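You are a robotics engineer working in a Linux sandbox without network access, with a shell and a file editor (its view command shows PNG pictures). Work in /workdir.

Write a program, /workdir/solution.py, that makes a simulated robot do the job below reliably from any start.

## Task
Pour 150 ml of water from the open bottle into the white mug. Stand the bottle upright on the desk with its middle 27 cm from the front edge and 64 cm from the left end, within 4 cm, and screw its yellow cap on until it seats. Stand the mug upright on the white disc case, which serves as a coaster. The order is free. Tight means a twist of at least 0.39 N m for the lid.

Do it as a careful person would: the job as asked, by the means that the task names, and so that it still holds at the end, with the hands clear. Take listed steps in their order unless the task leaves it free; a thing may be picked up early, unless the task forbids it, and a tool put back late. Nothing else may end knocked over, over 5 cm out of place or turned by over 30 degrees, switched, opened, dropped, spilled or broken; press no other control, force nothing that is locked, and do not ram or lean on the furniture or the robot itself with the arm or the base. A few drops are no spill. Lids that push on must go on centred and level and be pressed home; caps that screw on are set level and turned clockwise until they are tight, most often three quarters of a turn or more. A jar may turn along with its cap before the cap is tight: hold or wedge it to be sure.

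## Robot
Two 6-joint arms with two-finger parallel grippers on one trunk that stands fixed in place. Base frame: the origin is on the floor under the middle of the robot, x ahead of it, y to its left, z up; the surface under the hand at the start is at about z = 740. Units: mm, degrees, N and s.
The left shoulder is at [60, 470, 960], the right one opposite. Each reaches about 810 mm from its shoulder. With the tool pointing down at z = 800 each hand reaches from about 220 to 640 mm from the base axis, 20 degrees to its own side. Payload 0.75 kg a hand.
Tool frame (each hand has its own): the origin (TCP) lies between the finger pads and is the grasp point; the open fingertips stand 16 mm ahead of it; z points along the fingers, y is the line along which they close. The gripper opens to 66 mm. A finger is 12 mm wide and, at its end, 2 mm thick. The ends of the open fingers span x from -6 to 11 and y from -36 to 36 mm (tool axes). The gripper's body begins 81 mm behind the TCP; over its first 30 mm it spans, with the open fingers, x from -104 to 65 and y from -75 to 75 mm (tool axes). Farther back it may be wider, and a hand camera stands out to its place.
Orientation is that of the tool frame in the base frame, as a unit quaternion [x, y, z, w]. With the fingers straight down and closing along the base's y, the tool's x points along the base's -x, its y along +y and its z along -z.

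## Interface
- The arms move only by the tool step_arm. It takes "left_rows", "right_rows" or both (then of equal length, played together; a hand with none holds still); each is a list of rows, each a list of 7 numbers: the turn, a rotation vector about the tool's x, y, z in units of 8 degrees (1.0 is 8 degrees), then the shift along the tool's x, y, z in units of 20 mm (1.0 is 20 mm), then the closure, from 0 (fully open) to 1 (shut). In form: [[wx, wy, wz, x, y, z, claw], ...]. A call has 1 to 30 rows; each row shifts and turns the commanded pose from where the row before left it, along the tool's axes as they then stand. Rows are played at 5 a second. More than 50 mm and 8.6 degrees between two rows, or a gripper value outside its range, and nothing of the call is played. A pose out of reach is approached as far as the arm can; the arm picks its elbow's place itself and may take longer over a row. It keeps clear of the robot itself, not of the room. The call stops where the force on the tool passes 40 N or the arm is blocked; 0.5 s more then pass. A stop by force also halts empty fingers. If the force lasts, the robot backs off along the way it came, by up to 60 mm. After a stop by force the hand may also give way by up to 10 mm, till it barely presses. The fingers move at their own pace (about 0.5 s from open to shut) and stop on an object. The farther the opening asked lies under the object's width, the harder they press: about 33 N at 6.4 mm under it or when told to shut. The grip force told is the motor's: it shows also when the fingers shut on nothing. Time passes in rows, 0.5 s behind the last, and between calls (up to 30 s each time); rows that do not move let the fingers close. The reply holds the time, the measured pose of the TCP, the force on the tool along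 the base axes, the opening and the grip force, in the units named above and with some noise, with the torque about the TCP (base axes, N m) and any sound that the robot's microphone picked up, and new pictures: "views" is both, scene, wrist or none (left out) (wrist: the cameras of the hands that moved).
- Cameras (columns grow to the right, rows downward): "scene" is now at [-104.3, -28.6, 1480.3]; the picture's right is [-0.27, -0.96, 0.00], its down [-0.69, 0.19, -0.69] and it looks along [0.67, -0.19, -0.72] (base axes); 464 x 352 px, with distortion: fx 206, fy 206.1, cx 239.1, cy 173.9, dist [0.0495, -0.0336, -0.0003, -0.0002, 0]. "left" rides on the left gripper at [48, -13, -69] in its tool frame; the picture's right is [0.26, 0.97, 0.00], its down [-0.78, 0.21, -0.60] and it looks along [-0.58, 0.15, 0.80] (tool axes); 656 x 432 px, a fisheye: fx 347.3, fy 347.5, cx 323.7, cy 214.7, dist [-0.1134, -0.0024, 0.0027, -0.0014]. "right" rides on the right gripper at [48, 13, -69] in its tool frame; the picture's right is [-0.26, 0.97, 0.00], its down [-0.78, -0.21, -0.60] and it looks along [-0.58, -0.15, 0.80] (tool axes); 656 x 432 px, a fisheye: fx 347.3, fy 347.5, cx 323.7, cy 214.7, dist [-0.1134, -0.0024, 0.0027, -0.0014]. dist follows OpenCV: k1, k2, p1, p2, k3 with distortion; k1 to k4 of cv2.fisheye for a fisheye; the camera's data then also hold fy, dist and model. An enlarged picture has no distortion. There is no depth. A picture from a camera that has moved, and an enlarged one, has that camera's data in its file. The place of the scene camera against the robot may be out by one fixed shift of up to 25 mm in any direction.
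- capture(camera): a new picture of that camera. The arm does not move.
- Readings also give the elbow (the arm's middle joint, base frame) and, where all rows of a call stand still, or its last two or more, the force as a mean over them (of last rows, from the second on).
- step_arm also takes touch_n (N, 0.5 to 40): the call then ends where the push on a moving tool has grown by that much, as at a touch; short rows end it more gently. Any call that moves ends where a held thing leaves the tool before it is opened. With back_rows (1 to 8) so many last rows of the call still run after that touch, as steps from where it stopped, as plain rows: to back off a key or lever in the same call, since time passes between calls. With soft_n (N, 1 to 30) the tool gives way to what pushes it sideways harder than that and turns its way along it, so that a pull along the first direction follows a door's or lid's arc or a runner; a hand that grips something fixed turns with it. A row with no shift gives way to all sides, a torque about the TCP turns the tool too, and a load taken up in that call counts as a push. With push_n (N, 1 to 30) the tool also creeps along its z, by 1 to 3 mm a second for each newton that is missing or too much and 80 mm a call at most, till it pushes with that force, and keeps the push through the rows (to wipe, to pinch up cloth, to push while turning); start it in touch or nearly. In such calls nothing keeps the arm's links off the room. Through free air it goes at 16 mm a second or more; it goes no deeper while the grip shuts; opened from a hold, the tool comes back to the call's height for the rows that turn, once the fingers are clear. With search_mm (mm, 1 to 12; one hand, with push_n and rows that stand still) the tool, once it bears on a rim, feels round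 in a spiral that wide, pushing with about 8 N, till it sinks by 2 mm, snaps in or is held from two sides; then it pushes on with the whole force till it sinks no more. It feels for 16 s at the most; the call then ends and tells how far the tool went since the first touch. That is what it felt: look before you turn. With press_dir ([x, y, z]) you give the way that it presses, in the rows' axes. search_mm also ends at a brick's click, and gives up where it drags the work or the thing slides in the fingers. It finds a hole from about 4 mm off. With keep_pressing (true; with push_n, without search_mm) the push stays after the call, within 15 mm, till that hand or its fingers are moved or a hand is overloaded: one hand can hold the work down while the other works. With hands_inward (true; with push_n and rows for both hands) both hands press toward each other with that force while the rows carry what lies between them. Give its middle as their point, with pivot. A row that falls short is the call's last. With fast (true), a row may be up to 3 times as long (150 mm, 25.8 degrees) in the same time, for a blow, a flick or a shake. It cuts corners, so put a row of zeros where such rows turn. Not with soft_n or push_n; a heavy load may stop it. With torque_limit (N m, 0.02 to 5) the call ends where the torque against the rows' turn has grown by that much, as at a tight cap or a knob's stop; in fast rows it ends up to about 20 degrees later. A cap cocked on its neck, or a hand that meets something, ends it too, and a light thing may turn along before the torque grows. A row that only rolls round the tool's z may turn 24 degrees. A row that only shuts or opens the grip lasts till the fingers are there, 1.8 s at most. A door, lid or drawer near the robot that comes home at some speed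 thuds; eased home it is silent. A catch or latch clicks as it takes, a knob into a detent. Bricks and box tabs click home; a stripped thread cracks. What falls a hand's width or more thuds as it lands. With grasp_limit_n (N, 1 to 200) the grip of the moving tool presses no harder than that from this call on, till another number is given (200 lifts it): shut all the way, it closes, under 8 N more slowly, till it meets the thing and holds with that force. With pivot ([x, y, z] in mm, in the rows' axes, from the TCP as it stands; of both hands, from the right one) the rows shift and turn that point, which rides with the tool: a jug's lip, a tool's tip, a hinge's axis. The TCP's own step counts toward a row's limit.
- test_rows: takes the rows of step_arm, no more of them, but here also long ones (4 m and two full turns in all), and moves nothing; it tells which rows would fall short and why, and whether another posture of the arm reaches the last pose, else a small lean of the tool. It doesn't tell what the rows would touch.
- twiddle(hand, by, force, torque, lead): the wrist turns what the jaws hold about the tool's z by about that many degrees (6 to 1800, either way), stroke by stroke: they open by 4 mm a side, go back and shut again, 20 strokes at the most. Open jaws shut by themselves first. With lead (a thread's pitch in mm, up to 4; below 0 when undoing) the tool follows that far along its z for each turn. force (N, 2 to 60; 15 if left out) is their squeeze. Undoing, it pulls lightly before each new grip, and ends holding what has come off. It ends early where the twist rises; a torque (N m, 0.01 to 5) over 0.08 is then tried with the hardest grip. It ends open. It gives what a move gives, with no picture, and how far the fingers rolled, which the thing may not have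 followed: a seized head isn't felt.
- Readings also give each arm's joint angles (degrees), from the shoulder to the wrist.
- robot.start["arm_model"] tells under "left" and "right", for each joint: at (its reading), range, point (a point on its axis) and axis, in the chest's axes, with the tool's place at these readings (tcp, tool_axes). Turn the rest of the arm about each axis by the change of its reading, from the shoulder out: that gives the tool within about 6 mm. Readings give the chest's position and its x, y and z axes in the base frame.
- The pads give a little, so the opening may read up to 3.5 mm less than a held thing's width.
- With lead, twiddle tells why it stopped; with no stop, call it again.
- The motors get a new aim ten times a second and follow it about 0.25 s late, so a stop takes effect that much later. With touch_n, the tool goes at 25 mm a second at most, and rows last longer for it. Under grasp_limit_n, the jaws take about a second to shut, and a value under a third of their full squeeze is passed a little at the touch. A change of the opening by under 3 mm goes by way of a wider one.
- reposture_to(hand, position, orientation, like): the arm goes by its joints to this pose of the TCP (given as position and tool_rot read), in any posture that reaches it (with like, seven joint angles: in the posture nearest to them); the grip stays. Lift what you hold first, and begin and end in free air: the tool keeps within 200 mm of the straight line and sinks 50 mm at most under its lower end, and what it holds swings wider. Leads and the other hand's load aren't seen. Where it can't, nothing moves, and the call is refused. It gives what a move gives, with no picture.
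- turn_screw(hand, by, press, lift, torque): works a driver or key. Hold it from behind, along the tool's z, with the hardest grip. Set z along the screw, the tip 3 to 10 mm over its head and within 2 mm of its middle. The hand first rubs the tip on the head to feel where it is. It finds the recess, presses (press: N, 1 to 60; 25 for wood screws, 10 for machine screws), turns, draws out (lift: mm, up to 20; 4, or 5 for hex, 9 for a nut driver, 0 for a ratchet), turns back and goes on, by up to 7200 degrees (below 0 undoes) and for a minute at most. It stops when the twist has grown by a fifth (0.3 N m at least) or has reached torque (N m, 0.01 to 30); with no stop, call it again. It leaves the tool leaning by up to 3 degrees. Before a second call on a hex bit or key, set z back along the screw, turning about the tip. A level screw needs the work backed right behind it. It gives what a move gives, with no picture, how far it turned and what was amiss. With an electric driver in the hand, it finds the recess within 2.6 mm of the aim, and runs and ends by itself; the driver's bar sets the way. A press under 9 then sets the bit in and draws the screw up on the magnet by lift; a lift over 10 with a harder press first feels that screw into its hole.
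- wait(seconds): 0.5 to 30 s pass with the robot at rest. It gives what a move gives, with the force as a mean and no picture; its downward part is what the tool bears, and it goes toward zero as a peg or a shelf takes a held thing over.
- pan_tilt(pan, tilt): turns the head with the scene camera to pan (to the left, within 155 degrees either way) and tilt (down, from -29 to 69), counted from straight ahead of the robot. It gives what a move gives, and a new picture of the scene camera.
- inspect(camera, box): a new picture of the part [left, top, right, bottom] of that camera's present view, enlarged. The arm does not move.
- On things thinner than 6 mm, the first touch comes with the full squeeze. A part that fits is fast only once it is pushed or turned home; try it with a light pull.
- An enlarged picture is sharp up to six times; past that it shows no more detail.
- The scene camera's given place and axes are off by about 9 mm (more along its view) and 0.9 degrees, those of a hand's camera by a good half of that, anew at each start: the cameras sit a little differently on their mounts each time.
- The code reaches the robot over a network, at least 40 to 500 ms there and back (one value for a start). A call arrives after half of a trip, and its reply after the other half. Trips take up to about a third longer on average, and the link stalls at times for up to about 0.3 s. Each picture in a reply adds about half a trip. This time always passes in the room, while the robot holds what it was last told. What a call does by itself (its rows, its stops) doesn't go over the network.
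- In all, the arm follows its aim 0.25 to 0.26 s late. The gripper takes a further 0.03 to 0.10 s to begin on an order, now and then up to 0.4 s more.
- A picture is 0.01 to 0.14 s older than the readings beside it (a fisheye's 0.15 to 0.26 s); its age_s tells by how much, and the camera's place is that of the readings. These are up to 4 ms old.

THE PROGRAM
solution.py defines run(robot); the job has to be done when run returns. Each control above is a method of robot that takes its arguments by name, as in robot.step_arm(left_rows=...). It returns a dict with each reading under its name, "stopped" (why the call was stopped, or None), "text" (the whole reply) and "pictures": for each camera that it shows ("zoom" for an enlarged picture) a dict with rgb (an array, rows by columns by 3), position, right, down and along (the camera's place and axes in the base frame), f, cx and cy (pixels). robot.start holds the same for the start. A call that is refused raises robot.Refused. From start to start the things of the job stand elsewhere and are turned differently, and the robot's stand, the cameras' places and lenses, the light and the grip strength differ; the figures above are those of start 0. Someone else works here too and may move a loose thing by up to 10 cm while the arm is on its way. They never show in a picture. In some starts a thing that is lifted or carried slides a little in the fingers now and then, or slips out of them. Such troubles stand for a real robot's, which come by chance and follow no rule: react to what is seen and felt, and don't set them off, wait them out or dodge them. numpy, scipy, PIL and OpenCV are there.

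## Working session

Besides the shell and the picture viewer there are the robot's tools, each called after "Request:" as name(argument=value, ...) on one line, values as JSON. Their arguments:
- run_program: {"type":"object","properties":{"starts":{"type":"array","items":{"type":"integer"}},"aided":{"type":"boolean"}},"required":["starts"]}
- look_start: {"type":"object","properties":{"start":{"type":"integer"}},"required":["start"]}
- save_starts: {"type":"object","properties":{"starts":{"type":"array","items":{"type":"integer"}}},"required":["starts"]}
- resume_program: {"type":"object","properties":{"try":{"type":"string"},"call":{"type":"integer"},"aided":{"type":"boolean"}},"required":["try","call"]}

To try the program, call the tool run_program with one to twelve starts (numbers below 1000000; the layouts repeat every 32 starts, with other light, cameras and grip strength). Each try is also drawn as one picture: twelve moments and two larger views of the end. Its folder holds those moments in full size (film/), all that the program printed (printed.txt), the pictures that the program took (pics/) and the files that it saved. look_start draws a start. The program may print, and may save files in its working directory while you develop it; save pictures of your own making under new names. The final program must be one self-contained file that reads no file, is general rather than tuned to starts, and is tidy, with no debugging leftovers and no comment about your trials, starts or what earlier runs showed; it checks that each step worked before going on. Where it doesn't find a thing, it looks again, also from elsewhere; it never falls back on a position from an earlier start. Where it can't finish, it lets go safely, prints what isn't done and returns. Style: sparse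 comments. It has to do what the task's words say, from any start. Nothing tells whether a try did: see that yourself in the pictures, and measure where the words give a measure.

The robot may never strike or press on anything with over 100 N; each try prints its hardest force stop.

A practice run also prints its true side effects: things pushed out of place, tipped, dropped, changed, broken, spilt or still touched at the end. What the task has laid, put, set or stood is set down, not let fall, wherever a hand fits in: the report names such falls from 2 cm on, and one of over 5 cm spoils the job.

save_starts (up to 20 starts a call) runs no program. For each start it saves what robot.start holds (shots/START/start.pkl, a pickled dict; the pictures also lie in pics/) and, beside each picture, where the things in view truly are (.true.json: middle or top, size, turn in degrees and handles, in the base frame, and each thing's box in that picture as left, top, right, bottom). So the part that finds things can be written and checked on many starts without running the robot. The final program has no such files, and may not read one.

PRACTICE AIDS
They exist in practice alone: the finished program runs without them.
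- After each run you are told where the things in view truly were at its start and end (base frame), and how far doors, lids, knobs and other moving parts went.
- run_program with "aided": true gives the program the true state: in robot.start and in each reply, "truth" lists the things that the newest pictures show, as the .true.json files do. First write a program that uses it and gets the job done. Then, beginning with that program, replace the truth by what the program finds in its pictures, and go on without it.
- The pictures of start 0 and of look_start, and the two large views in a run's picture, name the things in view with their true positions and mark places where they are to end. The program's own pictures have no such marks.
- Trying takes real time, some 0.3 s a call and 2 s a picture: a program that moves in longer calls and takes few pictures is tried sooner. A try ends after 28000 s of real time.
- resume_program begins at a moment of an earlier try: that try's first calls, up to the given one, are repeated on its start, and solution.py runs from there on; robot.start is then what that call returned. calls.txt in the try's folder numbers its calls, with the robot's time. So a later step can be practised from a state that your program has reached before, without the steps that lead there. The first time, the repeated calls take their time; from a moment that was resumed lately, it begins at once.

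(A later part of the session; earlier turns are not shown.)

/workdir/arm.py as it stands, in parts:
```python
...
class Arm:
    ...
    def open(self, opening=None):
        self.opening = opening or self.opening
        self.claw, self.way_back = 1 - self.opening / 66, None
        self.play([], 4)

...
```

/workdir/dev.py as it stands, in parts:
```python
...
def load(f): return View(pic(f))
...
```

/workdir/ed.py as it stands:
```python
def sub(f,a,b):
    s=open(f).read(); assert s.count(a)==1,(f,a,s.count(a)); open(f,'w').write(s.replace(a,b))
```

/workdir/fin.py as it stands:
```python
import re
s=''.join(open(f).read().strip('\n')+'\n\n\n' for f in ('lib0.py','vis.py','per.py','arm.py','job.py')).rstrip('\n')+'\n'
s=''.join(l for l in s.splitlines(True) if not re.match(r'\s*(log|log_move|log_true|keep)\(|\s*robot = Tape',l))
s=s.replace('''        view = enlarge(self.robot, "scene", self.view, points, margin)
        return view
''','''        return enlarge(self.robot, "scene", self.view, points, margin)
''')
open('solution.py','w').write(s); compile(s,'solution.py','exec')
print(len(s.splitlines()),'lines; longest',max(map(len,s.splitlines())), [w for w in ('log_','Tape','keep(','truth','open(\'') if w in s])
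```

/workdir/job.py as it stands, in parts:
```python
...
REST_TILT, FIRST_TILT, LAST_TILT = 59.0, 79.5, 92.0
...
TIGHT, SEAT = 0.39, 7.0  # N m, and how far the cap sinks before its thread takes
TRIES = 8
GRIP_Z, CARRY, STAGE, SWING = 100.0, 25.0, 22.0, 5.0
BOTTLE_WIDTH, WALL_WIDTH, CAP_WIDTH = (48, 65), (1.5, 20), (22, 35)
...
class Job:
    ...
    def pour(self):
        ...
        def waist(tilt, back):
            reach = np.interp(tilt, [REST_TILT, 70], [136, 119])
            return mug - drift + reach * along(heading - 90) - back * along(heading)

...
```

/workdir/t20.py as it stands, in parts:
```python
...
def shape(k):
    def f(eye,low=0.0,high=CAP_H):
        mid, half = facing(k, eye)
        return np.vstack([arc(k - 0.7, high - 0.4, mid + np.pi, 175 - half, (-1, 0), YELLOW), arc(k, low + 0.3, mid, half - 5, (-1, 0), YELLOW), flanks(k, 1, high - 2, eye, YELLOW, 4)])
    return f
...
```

```bash
cd /workdir && cat t61.py; head -c 1500 runs/053_start251/calls.txt; echo; grep -n -i "stop" runs/053_start251/calls.txt | head
```

```text
import glob,re,numpy as np
N=lambda s:[float(x) for x in re.findall(r'-?\d+\.?\d*',s)]
out=[]
for d in sorted(sum([glob.glob(f'runs/{p}_start*') for p in ('033','035','036','037','038','046')],[])):
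    L=open(d+'/log.txt').read().split('\n'); rec=None
    for l in L:
        if l.startswith('pinch (') : rec=dict(d=d[5:].replace('start',''),lean=N(l.replace('float64','').replace('int64',''))[-1],s=[],end=''); out.append(rec)
        elif rec is None: continue
        elif l.startswith(('left #','right #')): w=float(l.split(' w ')[1].split()[0])
        elif 'TRUE mug' in l and w<20: n=N(l.split('TRUE mug')[1]); rec['s'].append((w,n[7],n[8]))
        elif l.startswith('MISSED'): rec['end']='SLID' if 'slid' in l else l[7:30]; rec=None
        elif l.startswith('====='): rec=None
for r in sorted([r for r in out if r['s']],key=lambda r:r['s'][0][0]):
    s=r['s']
    if r['end'] or s[0][0]>6 or min(x[0] for x in s)<.85*s[0][0]: print(r['d'],int(r['lean']),' '.join('%.1f/%d/%d'%(w,t,z-740) for w,t,z in s),r['end'])
print(len(out),np.percentile([r['s'][0][0] for r in out if r['s']],[0,10,50,90,100]))
1 4.9 s step_arm
2 5.2 s inspect
3 7.3 s step_arm
4 9.0 s reposture_to
5 13.8 s step_arm
6 14.1 s inspect
7 16.2 s step_arm
8 18.0 s reposture_to
9 19.4 s pan_tilt
10 19.8 s inspect
11 21.0 s inspect
12 22.0 s inspect
13 22.4 s inspect
14 22.9 s inspect
15 23.3 s inspect
16 24.6 s inspect
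17 25.6 s inspect
18 26.4 s inspect
19 27.8 s pan_tilt
20 28.2 s inspect
21 28.7 s inspect
22 30.1 s pan_tilt
23 32.1 s pan_tilt
24 32.5 s inspect
25 32.9 s inspect
26 34.9 s pan_tilt
27 35.3 s inspect
28 37.5 s inspect
29 38.0 s inspect
30 39.2 s inspect
31 40.2 s inspect
32 41.5 s inspect
33 42.2 s inspect
34 46.0 s reposture_to
35 47.6 s step_arm
36 50.2 s step_arm
37 50.6 s inspect
38 51.0 s inspect
39 54.6 s step_arm
40 54.9 s inspect
41 56.3 s inspect
42 58.5 s step_arm
43 59.8 s step_arm
44 60.1 s inspect
45 64.6 s step_arm
46 66.0 s step_arm
47 69.0 s step_arm
48 69.3 s inspect
49 72.8 s step_arm
50 75.2 s step_arm
51 76.9 s step_arm
52 77.2 s inspect
53 77.8 s inspect
54 80.9 s step_arm
55 82.3 s step_arm
56 83.7 s step_arm
57 85.0 s step_arm
58 85.3 s inspect
59 87.1 s step_arm
60 88.5 s step_arm
61 89.8 s step_arm
62 91.2 s step_arm
63 91.5 s inspect
64 93.5 s step_arm
65 94.9 s step_arm
66 96.4 s step_arm
67 101.6 s step_arm
68 104.0 s step_arm
69 108.0 s step_arm
70 110.8 s step_arm
71 112.3 s reposture_to
72 112.6 s inspect
73 114.9 s inspect
74 116.2 s inspect
75 117.1 s inspect
76 119.8 s step_arm
77 123.0 s step_arm
78 123.3 s inspect
79 123.7 s inspect
80 126.7 s step_arm
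8
```

```bash
cd /workdir && cat > p20.py <<'EOF'
from ed import sub
sub('job.py', "reach = np.interp(tilt, [REST_TILT, 70], [136, 119])", "reach = np.interp(tilt, [0, REST_TILT, 70], [105, 136, 119])")
sub('job.py', "TRIES = 8\n", "TRIES = 12\n")
EOF
cat ed.py; python3 p20.py && python3 fin.py && diff solution.py old/solution_051.py
```

```text
def sub(f,a,b):
    s=open(f).read(); assert s.count(a)==1,(f,a,s.count(a)); open(f,'w').write(s.replace(a,b))
1353 lines; longest 133 []
732c732
< TRIES = 12
---
> TRIES = 8
1123c1123
<             reach = np.interp(tilt, [0, REST_TILT, 70], [105, 136, 119])
---
>             reach = np.interp(tilt, [REST_TILT, 70], [136, 119])
```

Request:
run_program(starts=[290,291,292,293,294,295,296,297,298,299,312,315])

```text
start 290: the program ran to its end; ended at 498 s after 312 calls; force stops 0; side effects: none; picture: runs/054_start290/film.png
truly, at the start (base frame, mm): water bottle middle [468.0, -143.0, 846.0], turned 125.0 degrees; mug middle [366.0, 63.0, 787.0], turned 162.0 degrees; left desk end top [465.0, -105.0, 740.0], turned -90.0 degrees; sealed white disc case middle [540.0, 0.0, 745.0], turned -90.0 degrees; lid middle [310.0, -200.0, 746.0], turned -90.0 degrees
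truly, at the end (base frame, mm): water bottle middle [394.0, -119.0, 846.0], turned 145.0 degrees; mug middle [526.0, -3.0, 798.0], turned -178.0 degrees; left desk end top [465.0, -105.0, 740.0], turned -90.0 degrees; sealed white disc case middle [543.0, 2.0, 745.0], turned -90.0 degrees; microfibre cloth middle [601.0, 329.0, 743.0], its own corners [[424.0, 487.0, 743.0], [445.0, 164.0, 744.0], [767.0, 178.0, 743.0], [747.0, 500.0, 745.0]], 100% lying open; keyboard middle [465.0, -450.0, 753.0], turned -88.0 degrees; lid middle [394.0, -119.0, 950.0], turned 46.0 degrees
truly, parts that move: monitor turns from 0 (shut) to -8 (open) degrees: 0 at the start, 0 to 0 on the way, 0 at the end
Done, with about 147 ml in the mug.

start 291: the program ran to its end; ended at 837 s after 481 calls; force stops 0; side effects: none; picture: runs/054_start291/film.png
truly, at the start (base frame, mm): water bottle middle [548.0, -182.0, 846.0], turned 15.0 degrees; mug middle [444.0, 21.0, 787.0], turned 166.0 degrees; left desk end top [515.0, -155.0, 740.0], turned -90.0 degrees; sealed white disc case middle [590.0, -50.0, 745.0], turned -90.0 degrees; lid middle [360.0, -250.0, 746.0], turned -90.0 degrees
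truly, at the end (base frame, mm): water bottle middle [446.0, -181.0, 846.0], turned -1.0 degrees; mug middle [583.0, -41.0, 798.0], turned 169.0 degrees; left desk end top [515.0, -155.0, 740.0], turned -90.0 degrees; sealed white disc case middle [593.0, -48.0, 745.0], turned -91.0 degrees; lid middle [446.0, -181.0, 950.0], turned 27.0 degrees; microfibre cloth middle [651.0, 279.0, 743.0], its own corners [[474.0, 437.0, 743.0], [495.0, 114.0, 744.0], [817.0, 128.0, 743.0], [797.0, 450.0, 745.0]], 100% lying open; keyboard middle [515.0, -500.0, 753.0], turned -88.0 degrees
seat_mug: the mug has slid in the fingers
pour: the bottle has slid in the fingers
Done, with about 148 ml in the mug.

start 292: the program ran to its end; ended at 677 s after 371 calls; force stops 0; side effects: none; picture: runs/054_start292/film.png
truly, at the start (base frame, mm): water bottle middle [391.0, -63.0, 846.0], turned 32.0 degrees; mug middle [376.0, 63.0, 787.0], turned -109.0 degrees; left desk end top [465.0, -105.0, 740.0], turned -90.0 degrees; sealed white disc case middle [540.0, 0.0, 745.0], turned -90.0 degrees; lid middle [310.0, -200.0, 746.0], turned -90.0 degrees
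truly, at the end (base frame, mm): water bottle middle [386.0, -131.0, 846.0], turned 21.0 degrees; mug middle [553.0, -26.0, 798.0], turned -116.0 degrees; left desk end top [465.0, -105.0, 740.0], turned -90.0 degrees; sealed white disc case middle [533.0, 6.0, 745.0], turned -89.0 degrees; microfibre cloth middle [601.0, 329.0, 743.0], its own corners [[424.0, 487.0, 743.0], [445.0, 164.0, 744.0], [767.0, 178.0, 743.0], [747.0, 500.0, 745.0]], 100% lying open; keyboard middle [465.0, -450.0, 753.0], turned -88.0 degrees; lid middle [386.0, -131.0, 950.0], turned 41.0 degrees
truly, parts that move: monitor turns from 0 (shut) to -8 (open) degrees: 0 at the start, 0 to 0 on the way, 0 at the end; first amplifier level knob turns from 0 (shut) to 270 (open) degrees: 25 at the start, 25 to 25 on the way, 25 at the end
Done, with about 152 ml in the mug.

start 293: the program ran to its end; ended at 680 s after 387 calls; force stops 0; side effects: none; picture: runs/054_start293/film.png
truly, at the start (base frame, mm): water bottle middle [408.0, -1.0, 846.0], turned 90.0 degrees; mug middle [375.0, 134.0, 787.0], turned -85.0 degrees; left desk end top [465.0, -55.0, 740.0], turned -90.0 degrees; sealed white disc case middle [540.0, 50.0, 745.0], turned -90.0 degrees; lid middle [310.0, -150.0, 746.0], turned -90.0 degrees; sponge middle [588.0, -160.0, 756.0]
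truly, at the end (base frame, mm): water bottle middle [397.0, -77.0, 846.0], turned 116.0 degrees; mug middle [540.0, 29.0, 798.0], turned -82.0 degrees; left desk end top [465.0, -55.0, 740.0], turned -90.0 degrees; sealed white disc case middle [542.0, 48.0, 745.0], turned -90.0 degrees; microfibre cloth middle [601.0, 379.0, 743.0], its own corners [[424.0, 537.0, 743.0], [445.0, 214.0, 744.0], [768.0, 228.0, 743.0], [747.0, 550.0, 745.0]], 100% lying open; keyboard middle [465.0, -400.0, 753.0], turned -88.0 degrees; lid middle [397.0, -77.0, 950.0], turned 52.0 degrees
truly, parts that move: monitor turns from 0 (shut) to -8 (open) degrees: 0 at the start, 0 to 0 on the way, 0 at the end; first amplifier level knob turns from 0 (shut) to 270 (open) degrees: 25 at the start, 25 to 25 on the way, 25 at the end; second amplifier level knob turns from 0 (shut) to 270 (open) degrees: 50 at the start, 50 to 50 on the way, 50 at the end; third amplifier level knob turns from 0 (shut) to 270 (open) degrees: 110 at the start, 110 to 110 on the way, 110 at the end
Done, with about 156 ml in the mug.

start 294: the program ran to its end; ended at 679 s after 389 calls; force stops 0; side effects: none; picture: runs/054_start294/film.png
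truly, at the start (base frame, mm): water bottle middle [394.0, 19.0, 846.0], turned 153.0 degrees; mug middle [394.0, 136.0, 787.0], turned 95.0 degrees; left desk end top [465.0, -55.0, 740.0], turned -90.0 degrees; sealed white disc case middle [540.0, 50.0, 745.0], turned -90.0 degrees; lid middle [310.0, -150.0, 746.0], turned -90.0 degrees; microfibre cloth middle [601.0, 379.0, 743.0], its own corners [[424.0, 537.0, 743.0], [445.0, 214.0, 744.0], [767.0, 228.0, 743.0], [747.0, 550.0, 745.0]], 100% lying open
truly, at the end (base frame, mm): water bottle middle [393.0, -82.0, 846.0], turned 157.0 degrees; mug middle [539.0, 55.0, 798.0], turned 135.0 degrees; left desk end top [465.0, -55.0, 740.0], turned -90.0 degrees; sealed white disc case middle [541.0, 49.0, 745.0], turned -90.0 degrees; microfibre cloth middle [601.0, 379.0, 743.0], its own corners [[424.0, 537.0, 743.0], [445.0, 214.0, 744.0], [767.0, 228.0, 743.0], [747.0, 550.0, 745.0]], 100% lying open; keyboard middle [465.0, -400.0, 753.0], turned -88.0 degrees; lid middle [393.0, -82.0, 950.0], turned 64.0 degrees
truly, parts that move: monitor turns from 0 (shut) to -8 (open) degrees: 0 at the start, 0 to 0 on the way, 0 at the end
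Done, with about 145 ml in the mug.

start 295: the program ran to its end; ended at 667 s after 381 calls; force stops 0; side effects: none; picture: runs/054_start295/film.png
truly, at the start (base frame, mm): water bottle middle [454.0, -103.0, 846.0], turned -57.0 degrees; mug middle [388.0, 96.0, 787.0], turned 177.0 degrees; left desk end top [465.0, -55.0, 740.0], turned -90.0 degrees; sealed white disc case middle [540.0, 50.0, 745.0], turned -90.0 degrees; lid middle [310.0, -150.0, 746.0], turned -90.0 degrees; sponge middle [588.0, -160.0, 756.0]; keyboard middle [465.0, -400.0, 753.0], turned -88.0 degrees
truly, at the end (base frame, mm): water bottle middle [403.0, -78.0, 846.0], turned 14.0 degrees; mug middle [534.0, 56.0, 798.0], turned 145.0 degrees; left desk end top [465.0, -55.0, 740.0], turned -90.0 degrees; sealed white disc case middle [539.0, 50.0, 745.0], turned -90.0 degrees; microfibre cloth middle [601.0, 379.0, 743.0], its own corners [[424.0, 537.0, 743.0], [445.0, 214.0, 744.0], [767.0, 228.0, 743.0], [747.0, 550.0, 745.0]], 100% lying open; keyboard middle [465.0, -400.0, 753.0], turned -88.0 degrees; lid middle [403.0, -78.0, 950.0], turned 62.0 degrees
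truly, parts that move: monitor turns from 0 (shut) to -8 (open) degrees: 0 at the start, 0 to 0 on the way, 0 at the end; first amplifier level knob turns from 0 (shut) to 270 (open) degrees: 25 at the start, 25 to 25 on the way, 25 at the end
close_bottle: the bottle has slid in the fingers
Done, with about 145 ml in the mug.

start 296: the program ran to its end; ended at 742 s after 470 calls; force stops 0; side effects: none; picture: runs/054_start296/film.png
truly, at the start (base frame, mm): water bottle middle [403.0, -174.0, 846.0], turned -180.0 degrees; mug middle [400.0, 60.0, 787.0], turned -108.0 degrees; left desk end top [465.0, -105.0, 740.0], turned -90.0 degrees; sealed white disc case middle [540.0, 0.0, 745.0], turned -90.0 degrees; lid middle [310.0, -200.0, 746.0], turned -90.0 degrees; keyboard middle [465.0, -450.0, 753.0], turned -88.0 degrees; sponge middle [588.0, -210.0, 756.0]
truly, at the end (base frame, mm): water bottle middle [398.0, -133.0, 846.0], turned 178.0 degrees; mug middle [516.0, 3.0, 798.0], turned -168.0 degrees; left desk end top [465.0, -105.0, 740.0], turned -90.0 degrees; sealed white disc case middle [542.0, 1.0, 745.0], turned -90.0 degrees; microfibre cloth middle [601.0, 329.0, 743.0], its own corners [[424.0, 487.0, 743.0], [445.0, 164.0, 744.0], [767.0, 178.0, 743.0], [747.0, 500.0, 745.0]], 100% lying open; keyboard middle [465.0, -450.0, 753.0], turned -88.0 degrees; lid middle [398.0, -133.0, 950.0], turned 40.0 degrees
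truly, parts that move: monitor turns from 0 (shut) to -8 (open) degrees: 0 at the start, 0 to 0 on the way, 0 at the end
seat_mug: the mug has slid in the fingers
seat_mug: the left hand's camera lost sight of the mug
seat_mug: the mug has slid in the fingers
seat_mug: the mug has slid in the fingers
Done, with about 148 ml in the mug.

start 297: the program ran to its end; ended at 698 s after 431 calls; force stops 0; side effects: none; picture: runs/054_start297/film.png
truly, at the start (base frame, mm): water bottle middle [389.0, -94.0, 846.0], turned 139.0 degrees; mug middle [392.0, 33.0, 787.0], turned 180.0 degrees; left desk end top [465.0, -155.0, 740.0], turned -90.0 degrees; sealed white disc case middle [540.0, -50.0, 745.0], turned -90.0 degrees; lid middle [310.0, -250.0, 746.0], turned -90.0 degrees
truly, at the end (base frame, mm): water bottle middle [392.0, -177.0, 846.0], turned 79.0 degrees; mug middle [522.0, -39.0, 798.0], turned 177.0 degrees; left desk end top [465.0, -155.0, 740.0], turned -90.0 degrees; sealed white disc case middle [541.0, -49.0, 745.0], turned -90.0 degrees; lid middle [392.0, -177.0, 950.0], turned 46.0 degrees; microfibre cloth middle [601.0, 279.0, 743.0], its own corners [[424.0, 437.0, 743.0], [445.0, 114.0, 744.0], [767.0, 128.0, 743.0], [747.0, 450.0, 745.0]], 100% lying open; keyboard middle [465.0, -500.0, 753.0], turned -88.0 degrees; sponge middle [588.0, -260.0, 756.0]; black headphones middle [684.0, -400.0, 783.0], turned -90.0 degrees
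truly, parts that move: monitor turns from 0 (shut) to -8 (open) degrees: 0 at the start, 0 to 0 on the way, 0 at the end
pour: the bottle has slid in the fingers
Done, with about 146 ml in the mug.

start 298: the program ran to its end; ended at 721 s after 402 calls; force stops 0; side effects: none; picture: runs/054_start298/film.png
truly, at the start (base frame, mm): water bottle middle [404.0, 18.0, 846.0], turned 87.0 degrees; mug middle [398.0, 146.0, 787.0], turned -82.0 degrees; left desk end top [465.0, -55.0, 740.0], turned -90.0 degrees; sealed white disc case middle [540.0, 50.0, 745.0], turned -90.0 degrees; lid middle [310.0, -150.0, 746.0], turned -90.0 degrees
truly, at the end (base frame, mm): water bottle middle [393.0, -61.0, 846.0], turned 109.0 degrees; mug middle [574.0, 47.0, 798.0], turned -15.0 degrees; left desk end top [465.0, -55.0, 740.0], turned -90.0 degrees; sealed white disc case middle [542.0, 49.0, 745.0], turned -90.0 degrees; microfibre cloth middle [601.0, 379.0, 743.0], its own corners [[424.0, 537.0, 743.0], [445.0, 214.0, 744.0], [767.0, 228.0, 743.0], [747.0, 550.0, 745.0]], 100% lying open; keyboard middle [465.0, -400.0, 753.0], turned -88.0 degrees; lid middle [393.0, -61.0, 950.0], turned 57.0 degrees
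truly, parts that move: monitor turns from 0 (shut) to -8 (open) degrees: 0 at the start, 0 to 0 on the way, 0 at the end
Done, with about 149 ml in the mug.

start 299: the program ran to its end; ended at 454 s after 298 calls; force stops 0; side effects: none; picture: runs/054_start299/film.png
truly, at the start (base frame, mm): water bottle middle [450.0, -131.0, 846.0], turned 49.0 degrees; mug middle [373.0, 52.0, 787.0], turned -142.0 degrees; left desk end top [465.0, -105.0, 740.0], turned -90.0 degrees; sealed white disc case middle [540.0, 0.0, 745.0], turned -90.0 degrees; lid middle [310.0, -200.0, 746.0], turned -90.0 degrees; sponge middle [588.0, -210.0, 756.0]; keyboard middle [465.0, -450.0, 753.0], turned -88.0 degrees
truly, at the end (base frame, mm): water bottle middle [392.0, -121.0, 846.0], turned 73.0 degrees; mug middle [556.0, -6.0, 798.0], turned -77.0 degrees; left desk end top [465.0, -105.0, 740.0], turned -90.0 degrees; sealed white disc case middle [538.0, 4.0, 745.0], turned -90.0 degrees; microfibre cloth middle [601.0, 329.0, 743.0], its own corners [[424.0, 487.0, 743.0], [445.0, 164.0, 744.0], [767.0, 178.0, 743.0], [747.0, 500.0, 745.0]], 100% lying open; keyboard middle [465.0, -450.0, 753.0], turned -88.0 degrees; lid middle [392.0, -121.0, 950.0], turned 40.0 degrees
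truly, parts that move: monitor turns from 0 (shut) to -8 (open) degrees: 0 at the start, 0 to 0 on the way, 0 at the end
Done, with about 147 ml in the mug.

start 312: the program ran to its end; ended at 1321 s after 898 calls; force stops 7, the hardest at 46 N; side effects: none; picture: runs/054_start312/film.png
truly, at the start (base frame, mm): water bottle middle [415.0, -47.0, 846.0], turned 134.0 degrees; mug middle [425.0, 87.0, 787.0], turned -90.0 degrees; left desk end top [465.0, -105.0, 740.0], turned -90.0 degrees; sealed white disc case middle [540.0, 0.0, 745.0], turned -90.0 degrees; lid middle [310.0, -200.0, 746.0], turned -90.0 degrees; sponge middle [588.0, -210.0, 756.0]
truly, at the end (base frame, mm): water bottle middle [384.0, -127.0, 846.0], turned 95.0 degrees; mug middle [558.0, -14.0, 798.0], turned -55.0 degrees; left desk end top [465.0, -105.0, 740.0], turned -90.0 degrees; sealed white disc case middle [541.0, -2.0, 745.0], turned -90.0 degrees; microfibre cloth middle [601.0, 329.0, 743.0], its own corners [[424.0, 487.0, 743.0], [445.0, 164.0, 744.0], [767.0, 178.0, 743.0], [747.0, 500.0, 745.0]], 100% lying open; keyboard middle [465.0, -450.0, 753.0], turned -88.0 degrees; lid middle [384.0, -127.0, 950.0], turned 133.0 degrees
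truly, parts that move: monitor turns from 0 (shut) to -8 (open) degrees: 0 at the start, 0 to 0 on the way, 0 at the end; first amplifier level knob turns from 0 (shut) to 270 (open) degrees: 25 at the start, 25 to 25 on the way, 25 at the end
pour: the bottle has slid in the fingers
close_bottle: the right arm stopped: stopped in row 1 (right hand): the force on the tool passed its limit at 40 N (the readings are from after the stop); the commanded pose is now the measured one
close_bottle: the right arm stopped: stopped in row 1 (right hand): the force on the tool passed its limit at 46 N (the readings are from after the stop); the commanded pose is now the measured one
close_bottle: the right arm stopped: stopped in row 1 (right hand): the force on the tool passed its limit at 45 N (the readings are from after the stop); the commanded pose is now the measured one
close_bottle: the right arm stopped: stopped in row 2 (right hand): the force on the tool passed its limit at 40 N (the readings are from after the stop); the commanded pose is now the measured one
close_bottle: the right arm stopped: stopped in row 1 (right hand): the force on the tool passed its limit at 40 N (the readings are from after the stop); the commanded pose is now the measured one
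close_bottle: the right arm stopped: stopped in row 1 (right hand): the force on the tool passed its limit at 40 N (the readings are from after the stop); the commanded pose is now the measured one
close_bottle: the right arm stopped: stopped in row 1 (right hand): the force on the tool passed its limit at 42 N (the readings are from after the stop); the commanded pose is now the measured one
Done, with about 153 ml in the mug.

start 315: the program ran to its end; ended at 757 s after 681 calls; force stops 20, the hardest at 40 N; side effects: none; picture: runs/054_start315/film.png
truly, at the start (base frame, mm): water bottle middle [461.0, -87.0, 846.0], turned -56.0 degrees; mug middle [475.0, 37.0, 787.0], turned -90.0 degrees; left desk end top [515.0, -155.0, 740.0], turned -90.0 degrees; sealed white disc case middle [590.0, -50.0, 745.0], turned -90.0 degrees; lid middle [360.0, -250.0, 746.0], turned -90.0 degrees
truly, at the end (base frame, mm): water bottle middle [455.0, -189.0, 846.0], turned -95.0 degrees; mug middle [595.0, 49.0, 787.0], turned -27.0 degrees; left desk end top [515.0, -155.0, 740.0], turned -90.0 degrees; sealed white disc case middle [600.0, -73.0, 745.0], turned -89.0 degrees; keyboard middle [515.0, -500.0, 753.0], turned -88.0 degrees; lid middle [360.0, -250.0, 746.0], turned -90.0 degrees
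om after the stop); the commanded pose is now the measured one
withdrawing the right hand: the right arm stopped: stopped in row 4 (right hand): the force on the tool passed its limit at 40 N (the readings are from after the stop); the commanded pose is now the measured one
withdrawing the right hand: the right arm stopped: stopped in row 6 (right hand): the force on the tool passed its limit at 40 N (the readings are from after the stop); the commanded pose is now the measured one
seat_mug: the right arm stopped: right hand out of reach, approached as far as the arm can
withdrawing the right hand: the right arm stopped: stopped in row 6 (right hand): the force on the tool passed its limit at 40 N (the readings are from after the stop); the commanded pose is now the measured one
withdrawing the right hand: the right arm stopped: stopped in row 4 (right hand): the force on the tool passed its limit at 40 N (the readings are from after the stop); the commanded pose is now the measured one
withdrawing the right hand: the right arm stopped: stopped in row 6 (right hand): the force on the tool passed its limit at 40 N (the readings are from after the stop); the commanded pose is now the measured one
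seat_mug: the mug is nowhere to be seen
seat_mug: the right arm stopped: right hand out of reach, approached as far as the arm can
withdrawing the right hand: the right arm stopped: stopped in row 6 (right hand): the force on the tool passed its limit at 40 N (the readings are from after the stop); the commanded pose is now the measured one
withdrawing the right hand: the right arm stopped: stopped in row 5 (right hand): the force on the tool passed its limit at 40 N (the readings are from after the stop); the commanded pose is now the measured one
seat_mug: the right arm stopped: stopped in row 3 (right hand): the force on the tool passed its limit at 40 N (the readings are from after the stop); the commanded pose is now the measured one
withdrawing the right hand: the right arm stopped: stopped in row 7 (right hand): the force on the tool passed its limit at 40 N (the readings are from after the stop); the commanded pose is now the measured one
seat_mug: the right arm stopped: stopped in row 6 (right hand): the force on the tool passed its limit at 40 N (the readings are from after the stop); the commanded pose is now the measured one
Not done: standing the mug on the case; pouring the water; screwing the cap on; checking the mug; standing the bottle in its place
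```

View /workdir/runs/054_start315/film.png

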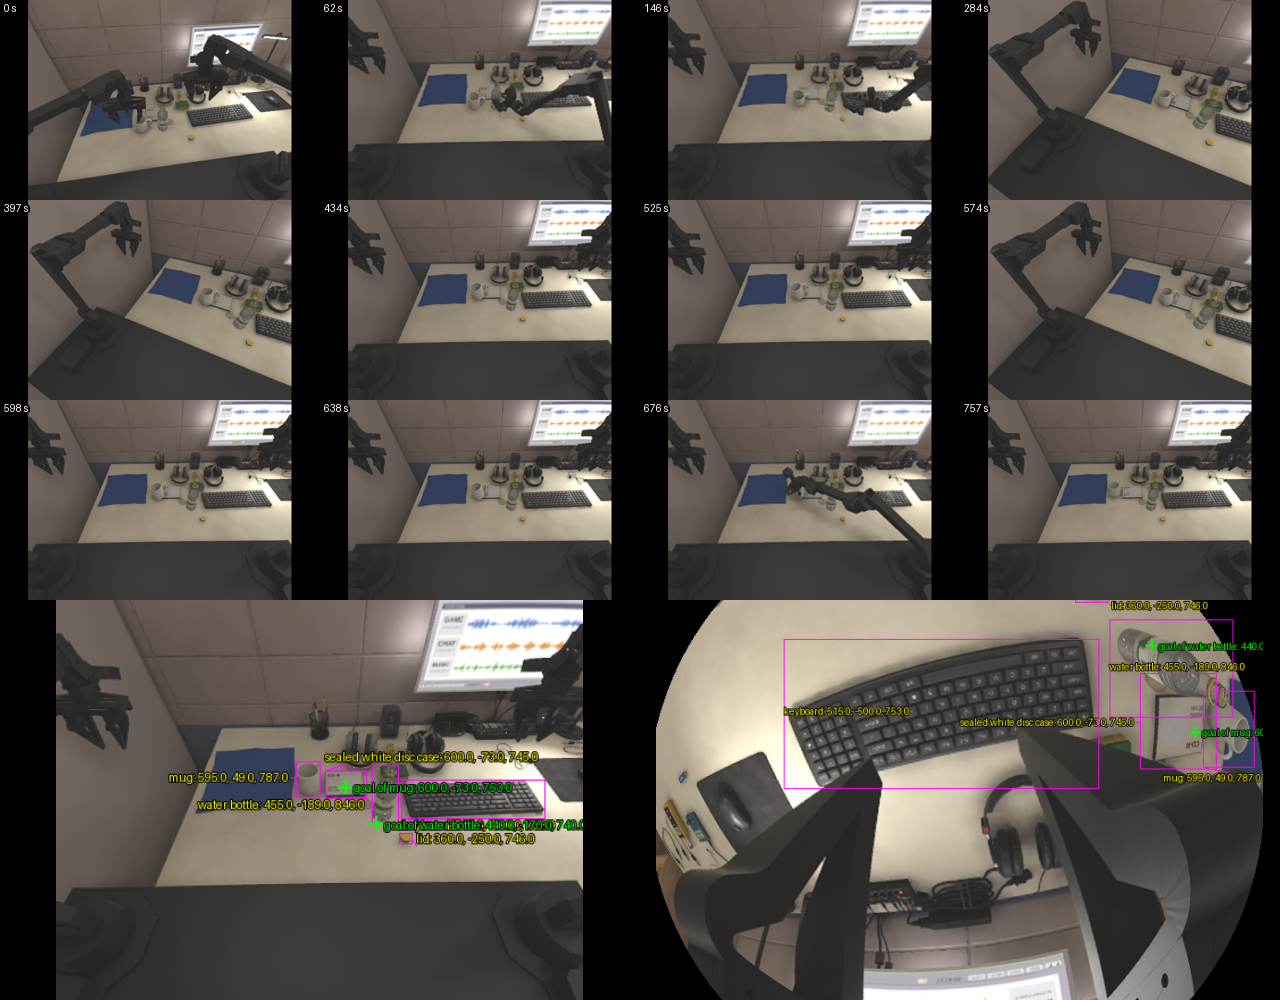

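```bash
cd /workdir; cut -c1-150 runs/054_start315/printed.txt; ls runs/054_start315/film; ls runs/054_start315/pics | wc -l; ls runs/054_start315/pics | head -5; cat dbg.py
```

```text
seat_mug: the mug has slid in the fingers
seat_mug: the mug has slid in the fingers
seat_mug: the disc case has been moved
seat_mug: the right arm stopped: stopped in row 3 (right hand): the force on the tool passed its limit at 40 N (the readings are from after the stop);
seat_mug: the right hand's camera lost sight of the mug
seat_mug: the right arm stopped: right hand out of reach, approached as far as the arm can
withdrawing the right hand: the right arm stopped: stopped in row 6 (right hand): the force on the tool passed its limit at 40 N (the readings are fro
withdrawing the right hand: the right arm stopped: stopped in row 4 (right hand): the force on the tool passed its limit at 40 N (the readings are fro
withdrawing the right hand: the right arm stopped: stopped in row 5 (right hand): the force on the tool passed its limit at 40 N (the readings are fro
seat_mug: the right arm stopped: right hand out of reach, approached as far as the arm can
withdrawing the right hand: the right arm stopped: stopped in row 7 (right hand): the force on the tool passed its limit at 40 N (the readings are fro
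withdrawing the right hand: the right arm stopped: stopped in row 4 (right hand): the force on the tool passed its limit at 40 N (the readings are fro
withdrawing the right hand: the right arm stopped: stopped in row 6 (right hand): the force on the tool passed its limit at 40 N (the readings are fro
seat_mug: the right arm stopped: right hand out of reach, approached as far as the arm can
withdrawing the right hand: the right arm stopped: stopped in row 6 (right hand): the force on the tool passed its limit at 40 N (the readings are fro
withdrawing the right hand: the right arm stopped: stopped in row 4 (right hand): the force on the tool passed its limit at 40 N (the readings are fro
withdrawing the right hand: the right arm stopped: stopped in row 6 (right hand): the force on the tool passed its limit at 40 N (the readings are fro
seat_mug: the mug is nowhere to be seen
seat_mug: the right arm stopped: right hand out of reach, approached as far as the arm can
withdrawing the right hand: the right arm stopped: stopped in row 6 (right hand): the force on the tool passed its limit at 40 N (the readings are fro
withdrawing the right hand: the right arm stopped: stopped in row 5 (right hand): the force on the tool passed its limit at 40 N (the readings are fro
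seat_mug: the right arm stopped: stopped in row 3 (right hand): the force on the tool passed its limit at 40 N (the readings are from after the stop);
withdrawing the right hand: the right arm stopped: stopped in row 7 (right hand): the force on the tool passed its limit at 40 N (the readings are fro
seat_mug: the right arm stopped: stopped in row 6 (right hand): the force on the tool passed its limit at 40 N (the readings are from after the stop);
Not done: standing the mug on the case; pouring the water; screwing the cap on; checking the mug; standing the bottle in its place
00_0s.png
01_62s.png
02_146s.png
03_284s.png
04_397s.png
05_434s.png
06_525s.png
07_574s.png
08_598s.png
09_638s.png
10_676s.png
11_757s.png
836
000_left.json
000_left.png
000_right.json
000_right.png
000_scene.json


import json, pickle
np.set_printoptions(precision=1, suppress=True, linewidth=250)
_n = [0]
def log(*a):
    with open('log.txt', 'a') as f:
        print(*[round(x, 2) if isinstance(x, float) else x for x in a], file=f)
def keep(view, arm=None):
    _n[0] += 1
    view.n = _n[0]
    with open('v%03d.pkl' % _n[0], 'wb') as f:
        pickle.dump(dict(png=cv2.imencode('.png', view.rgb)[1], p=view.p, R=view.R, K=view.K, model=view.model, dist=view.dist, side=arm and arm.side, tool=arm and (arm.pose.p, arm.pose.R, arm.width)), f)
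    log('  view', _n[0], arm and arm.side)
def true(r):
    return {t['name']: np.array(t['centre']) for t in r['truth'] if 'centre' in t}
import os
class Tape:
    def __init__(s, robot, src=None, upto=0):
        s.robot, s.src, s.upto, s.n = robot, src and '/workdir/runs/' + src, upto, 0
        s.Refused = robot.Refused if robot else KeyError
        os.makedirs('tape', exist_ok=True)
        s.start = s.io('start', lambda: robot.start)
    def io(s, name, f):
        code = lambda r, g: {**r, 'pictures': {k: {**p, 'rgb': g(p['rgb'])} for k, p in (r.get('pictures') or {}).items()}}
        if s.src and s.n <= s.upto:
            was, r = pickle.load(open(f'{s.src}/tape/{s.n:03d}.pkl', 'rb'))
            assert was == name, (s.n, was, name)
            out = code(r, lambda b: cv2.imdecode(b, 1))
        else:
            out = f(); r = code(out, lambda a: cv2.imencode('.png', a)[1])
        pickle.dump((name, r), open(f'tape/{s.n:03d}.pkl', 'wb'))
        Tape.n = s.n; s.n += 1
        return out
    def __getattr__(s, name):
        return lambda **k: s.io(name, lambda: getattr(s.robot, name)(**k))
def tru(r, *names):
    for t in r.get('truth', []):
        if any(n in t['name'] for n in names): log('   TRUE', *t.values())
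def said(r):
    skip=('time_s','left_','right_','chest','head pan','left joints allow','right joints allow')
    return ' | '.join(l for l in r['text'].split('\n') if l.strip() and not l.startswith(skip))
def log_move(a):
    r=a.reply
    log(a.side, '#%d'%getattr(Tape,'n',0), 't', r['time_s'], 'goal', a.goal.p, 'err', a.pose.p - a.goal.p, rotvec(a.pose.R @ a.goal.R.T), 'F', np.array(r[a.side+'_ft_force']).round(), 'q', np.array(r[a.side+'_joint angles'])[[0,1,3,4,5,6]].round(), 'w', a.width, said(r))
def log_true(robot,*names):
    if 'truth' in robot.start: tru(robot.capture(camera='scene'),*names)
TAPE=()
```

```bash
cd /workdir && d=runs/054_start315; awk '{printf "%s:%s:%s ", $1,$2,substr($4,1,4)} NR==330{exit}' $d/calls.txt; echo; ls $d/pics | grep png | sed -n 1,150p | tr '\n' ' '; cat $d/pics/$(ls $d/pics | grep zoom.json | head -1)
```

```text
1:4.6:step 2:4.6:insp 3:6.4:step 4:8.0:repo 5:12.5:step 6:12.6:insp 7:14.3:step 8:15.9:repo 9:17.0:pan_ 10:17.1:insp 11:17.9:insp 12:18.6:insp 13:18.7:insp 14:18.8:insp 15:18.9:insp 16:19.8:insp 17:20.4:insp 18:20.8:insp 19:21.9:pan_ 20:22.0:insp 21:22.1:insp 22:23.2:pan_ 23:24.8:pan_ 24:24.9:insp 25:25.0:insp 26:26.6:pan_ 27:26.7:insp 28:28.2:insp 29:28.3:insp 30:29.1:insp 31:29.7:insp 32:30.3:insp 33:30.7:insp 34:34.2:repo 35:35.5:step 36:37.9:step 37:38.0:insp 38:38.0:insp 39:41.3:step 40:41.3:insp 41:42.3:insp 42:43.9:step 43:45.0:step 44:45.1:insp 45:49.2:step 46:50.4:step 47:52.9:step 48:53.0:insp 49:56.1:step 50:58.1:step 51:59.6:step 52:59.7:insp 53:59.9:insp 54:62.5:step 55:63.6:step 56:64.8:step 57:65.9:step 58:66.0:insp 59:67.2:step 60:68.4:step 61:69.5:step 62:70.7:step 63:71.8:step 64:71.9:insp 65:73.5:step 66:74.7:step 67:75.8:step 68:80.8:step 69:83.0:step 70:86.7:step 71:89.1:step 72:90.4:repo 73:90.5:insp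 74:92.2:insp 75:93.1:insp 76:93.7:insp 77:96.0:step 78:98.8:step 79:98.8:insp 80:98.9:insp 81:101.5:step 82:101.6:insp 83:102.3:insp 84:102.5:insp 85:105.6:step 86:105.6:insp 87:108.9:step 88:110.6:step 89:112.6:step 90:113.7:step 91:114.9:step 92:116.0:step 93:117.2:step 94:122.1:step 95:124.5:step 96:128.3:step 97:131.1:step 98:133.2:repo 99:133.2:insp 100:134.8:insp 101:134.9:insp 102:135.0:insp 103:135.1:insp 104:135.2:insp 105:135.3:insp 106:136.1:insp 107:136.7:insp 108:136.8:insp 109:137.0:insp 110:137.8:insp 111:138.2:insp 112:139.6:step 113:142.0:step 114:142.0:insp 115:142.1:insp 116:142.2:insp 117:142.5:insp 118:142.6:insp 119:142.7:insp 120:146.0:step 121:146.0:insp 122:146.9:insp 123:148.5:step 124:149.6:step 125:149.7:insp 126:153.8:step 127:156.4:step 128:157.6:step 129:157.6:insp 130:160.8:step 131:162.9:step 132:164.5:step 133:164.5:insp 134:164.7:insp 135:196.7:step 136:197.8:step 137:199.0:step 138:199.1:insp 139:202.1:step 140:202.1:insp 141:203.9:step 142:208.8:step 143:211.2:step 144:215.0:step 145:217.3:step 146:218.6:repo 147:218.7:insp 148:220.2:insp 149:220.3:insp 150:220.4:insp 151:220.5:insp 152:220.6:insp 153:221.6:insp 154:222.2:insp 155:222.3:insp 156:222.4:insp 157:226.6:repo 158:228.2:step 159:231.5:step 160:231.6:insp 161:231.7:insp 162:231.8:insp 163:232.0:insp 164:232.1:insp 165:232.3:insp 166:234.9:step 167:235.0:insp 168:235.7:insp 169:235.9:insp 170:236.1:insp 171:236.2:insp 172:236.3:insp 173:236.5:insp 174:236.6:insp 175:237.3:insp 176:237.4:insp 177:237.4:insp 178:237.5:insp 179:237.6:insp 180:240.7:step 181:241.9:step 182:243.0:step 183:244.2:step 184:245.3:step 185:246.5:step 186:246.5:insp 187:249.9:step 188:251.0:step 189:252.8:step 190:254.7:step 191:255.9:step 192:257.0:step 193:258.2:step 194:259.4:step 195:264.3:step 196:266.7:step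 197:270.4:step 198:273.0:step 199:275.0:repo 200:275.0:insp 201:276.7:insp 202:276.8:insp 203:276.9:insp 204:277.0:insp 205:277.1:insp 206:277.2:insp 207:278.0:insp 208:278.6:insp 209:278.8:insp 210:278.9:insp 211:280.3:pan_ 212:280.4:insp 213:281.3:insp 214:281.4:insp 215:281.6:insp 216:283.0:pan_ 217:284.4:pan_ 218:284.4:insp 219:285.3:insp 220:285.4:insp 221:285.6:insp 222:287.0:pan_ 223:290.6:step 224:290.6:insp 225:293.0:repo 226:294.9:step 227:298.0:step 228:298.1:insp 229:298.2:insp 230:298.3:insp 231:298.5:insp 232:298.6:insp 233:298.8:insp 234:301.4:step 235:301.4:insp 236:302.3:insp 237:302.4:insp 238:302.6:insp 239:302.7:insp 240:302.9:insp 241:303.0:insp 242:303.1:insp 243:303.8:insp 244:305.1:step 245:309.1:step 246:310.1:step 247:311.7:repo 248:311.8:insp 249:313.5:insp 250:313.6:insp 251:313.6:insp 252:313.7:insp 253:313.8:insp 254:313.9:insp 255:314.8:insp 256:315.4:insp 257:315.6:insp 258:315.7:insp 259:317.1:pan_ 260:317.2:insp 261:318.0:insp 262:318.2:insp 263:318.3:insp 264:319.7:pan_ 265:321.1:pan_ 266:321.2:insp 267:322.0:insp 268:322.2:insp 269:322.3:insp 270:323.7:pan_ 271:327.3:step 272:327.3:insp 273:329.6:repo 274:331.5:step 275:334.7:step 276:334.7:insp 277:334.8:insp 278:334.9:insp 279:335.2:insp 280:335.3:insp 281:335.4:insp 282:338.1:step 283:338.1:insp 284:338.9:insp 285:339.0:insp 286:339.2:insp 287:339.4:insp 288:339.5:insp 289:339.6:insp 290:339.7:insp 291:340.5:insp 292:343.8:step 293:344.9:step 294:346.1:step 295:346.1:insp 296:349.5:step 297:351.3:step 298:353.2:step 299:354.4:step 300:355.5:step 301:356.7:step 302:357.8:step 303:358.9:step 304:360.5:step 305:361.7:step 306:362.8:step 307:364.0:step 308:365.1:step 309:366.3:step 310:367.4:step 311:368.6:step 312:369.9:step 313:371.1:step 314:372.2:step 315:373.3:step 316:378.2:step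 317:380.2:step 318:384.4:step 319:386.9:step 320:388.7:repo 321:388.7:insp 322:390.2:insp 323:390.3:insp 324:390.4:insp 325:391.2:insp 326:391.8:insp 327:391.9:insp 328:392.0:insp 329:393.4:pan_ 330:393.5:insp 
000_left.png 000_right.png 000_scene.png 002_zoom.png 008_zoom.png 011_scene.png 012_zoom.png 013_zoom.png 014_zoom.png 015_zoom.png 016_zoom.png 017_zoom.png 018_zoom.png 019_zoom.png 020_zoom.png 021_scene.png 022_zoom.png 023_zoom.png 024_scene.png 025_scene.png 026_zoom.png 027_zoom.png 028_scene.png 029_zoom.png 030_zoom.png 031_zoom.png 032_zoom.png 033_zoom.png 034_zoom.png 035_zoom.png 040_zoom.png 041_zoom.png 044_zoom.png 045_zoom.png 048_zoom.png 053_zoom.png 058_zoom.png 059_zoom.png 065_zoom.png 072_zoom.png 084_zoom.png 085_zoom.png 087_zoom.png 088_zoom.png 092_zoom.png 093_zoom.png 095_zoom.png 096_zoom.png 097_zoom.png 100_zoom.png 116_zoom.png 117_zoom.png 118_zoom.png 119_zoom.png 120_zoom.png 121_zoom.png 122_zoom.png 123_zoom.png 124_zoom.png 125_zoom.png 126_zoom.png 127_zoom.png 128_zoom.png 132_zoom.png 133_zoom.png 134_zoom.png 135_zoom.png 136_zoom.png 137_zoom.png 140_zoom.png 141_zoom.png 144_zoom.png 149_zoom.png 154_zoom.png 155_zoom.png 160_zoom.png 162_zoom.png 170_zoom.png 171_zoom.png 173_zoom.png 174_zoom.png 175_zoom.png 176_zoom.png 177_zoom.png 178_zoom.png 179_zoom.png 180_zoom.png 184_zoom.png 185_zoom.png 186_zoom.png 187_zoom.png 189_zoom.png 190_zoom.png 192_zoom.png 193_zoom.png 194_zoom.png 195_zoom.png 196_zoom.png 197_zoom.png 198_zoom.png 199_zoom.png 200_zoom.png 201_zoom.png 202_zoom.png 203_zoom.png 204_zoom.png 212_zoom.png 228_zoom.png 229_zoom.png 230_zoom.png 231_zoom.png 232_zoom.png 233_zoom.png 234_zoom.png 235_zoom.png 236_zoom.png 237_zoom.png 238_zoom.png 239_scene.png 240_zoom.png 241_zoom.png 242_zoom.png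 243_zoom.png 244_scene.png 245_scene.png 246_zoom.png 247_zoom.png 248_zoom.png 249_zoom.png 250_scene.png 252_zoom.png 256_zoom.png 257_zoom.png 258_zoom.png 259_zoom.png 260_zoom.png 261_zoom.png 263_zoom.png 264_zoom.png 266_zoom.png 267_zoom.png 268_zoom.png 269_zoom.png 270_zoom.png 271_zoom.png 272_zoom.png 277_zoom.png 278_zoom.png 279_zoom.png 280_zoom.png {"position": [260.9, 442.5, 912.1], "right": [0.9077, 0.4197, 0.0014], "down": [0.3305, -0.7169, 0.6139], "along": [0.2588, -0.5568, -0.7894], "f": 552.0, "cx": 356.5, "cy": 389.0, "age_s": 0.224}
```

```bash
cd /workdir && cat > t70.py <<'EOF'
import sys,glob,json,numpy as np,cv2
d=sys.argv[1]; cols=int(sys.argv[2]); ns=sys.argv[3:]
tiles=[]
for n in ns:
    f=glob.glob(f'{d}/pics/{int(n):03d}_*.png')[0]
    im=cv2.imread(f); j=json.load(open(f[:-3]+'json'))
    s=min(1280/cols/im.shape[1],300/im.shape[0]); im=cv2.resize(im,None,fx=s,fy=s,interpolation=cv2.INTER_AREA)
    t=np.zeros((300,1280//cols,3),np.uint8); t[:im.shape[0],:im.shape[1]]=im[:300,:1280//cols]
    cv2.putText(t,f"{n} {np.round(j['position']).astype(int)}",(3,14),0,0.45,(0,255,255),1); tiles.append(t)
while len(tiles)%cols: tiles.append(tiles[0]*0)
cv2.imwrite('look.png',np.vstack([np.hstack(tiles[i:i+cols]) for i in range(0,len(tiles),cols)]))
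EOF
python3 t70.py runs/054_start315 4 84 92 100 116 128 170 184 189 190 192 204 212 228 256 266 272
```

```text
(no output)
```

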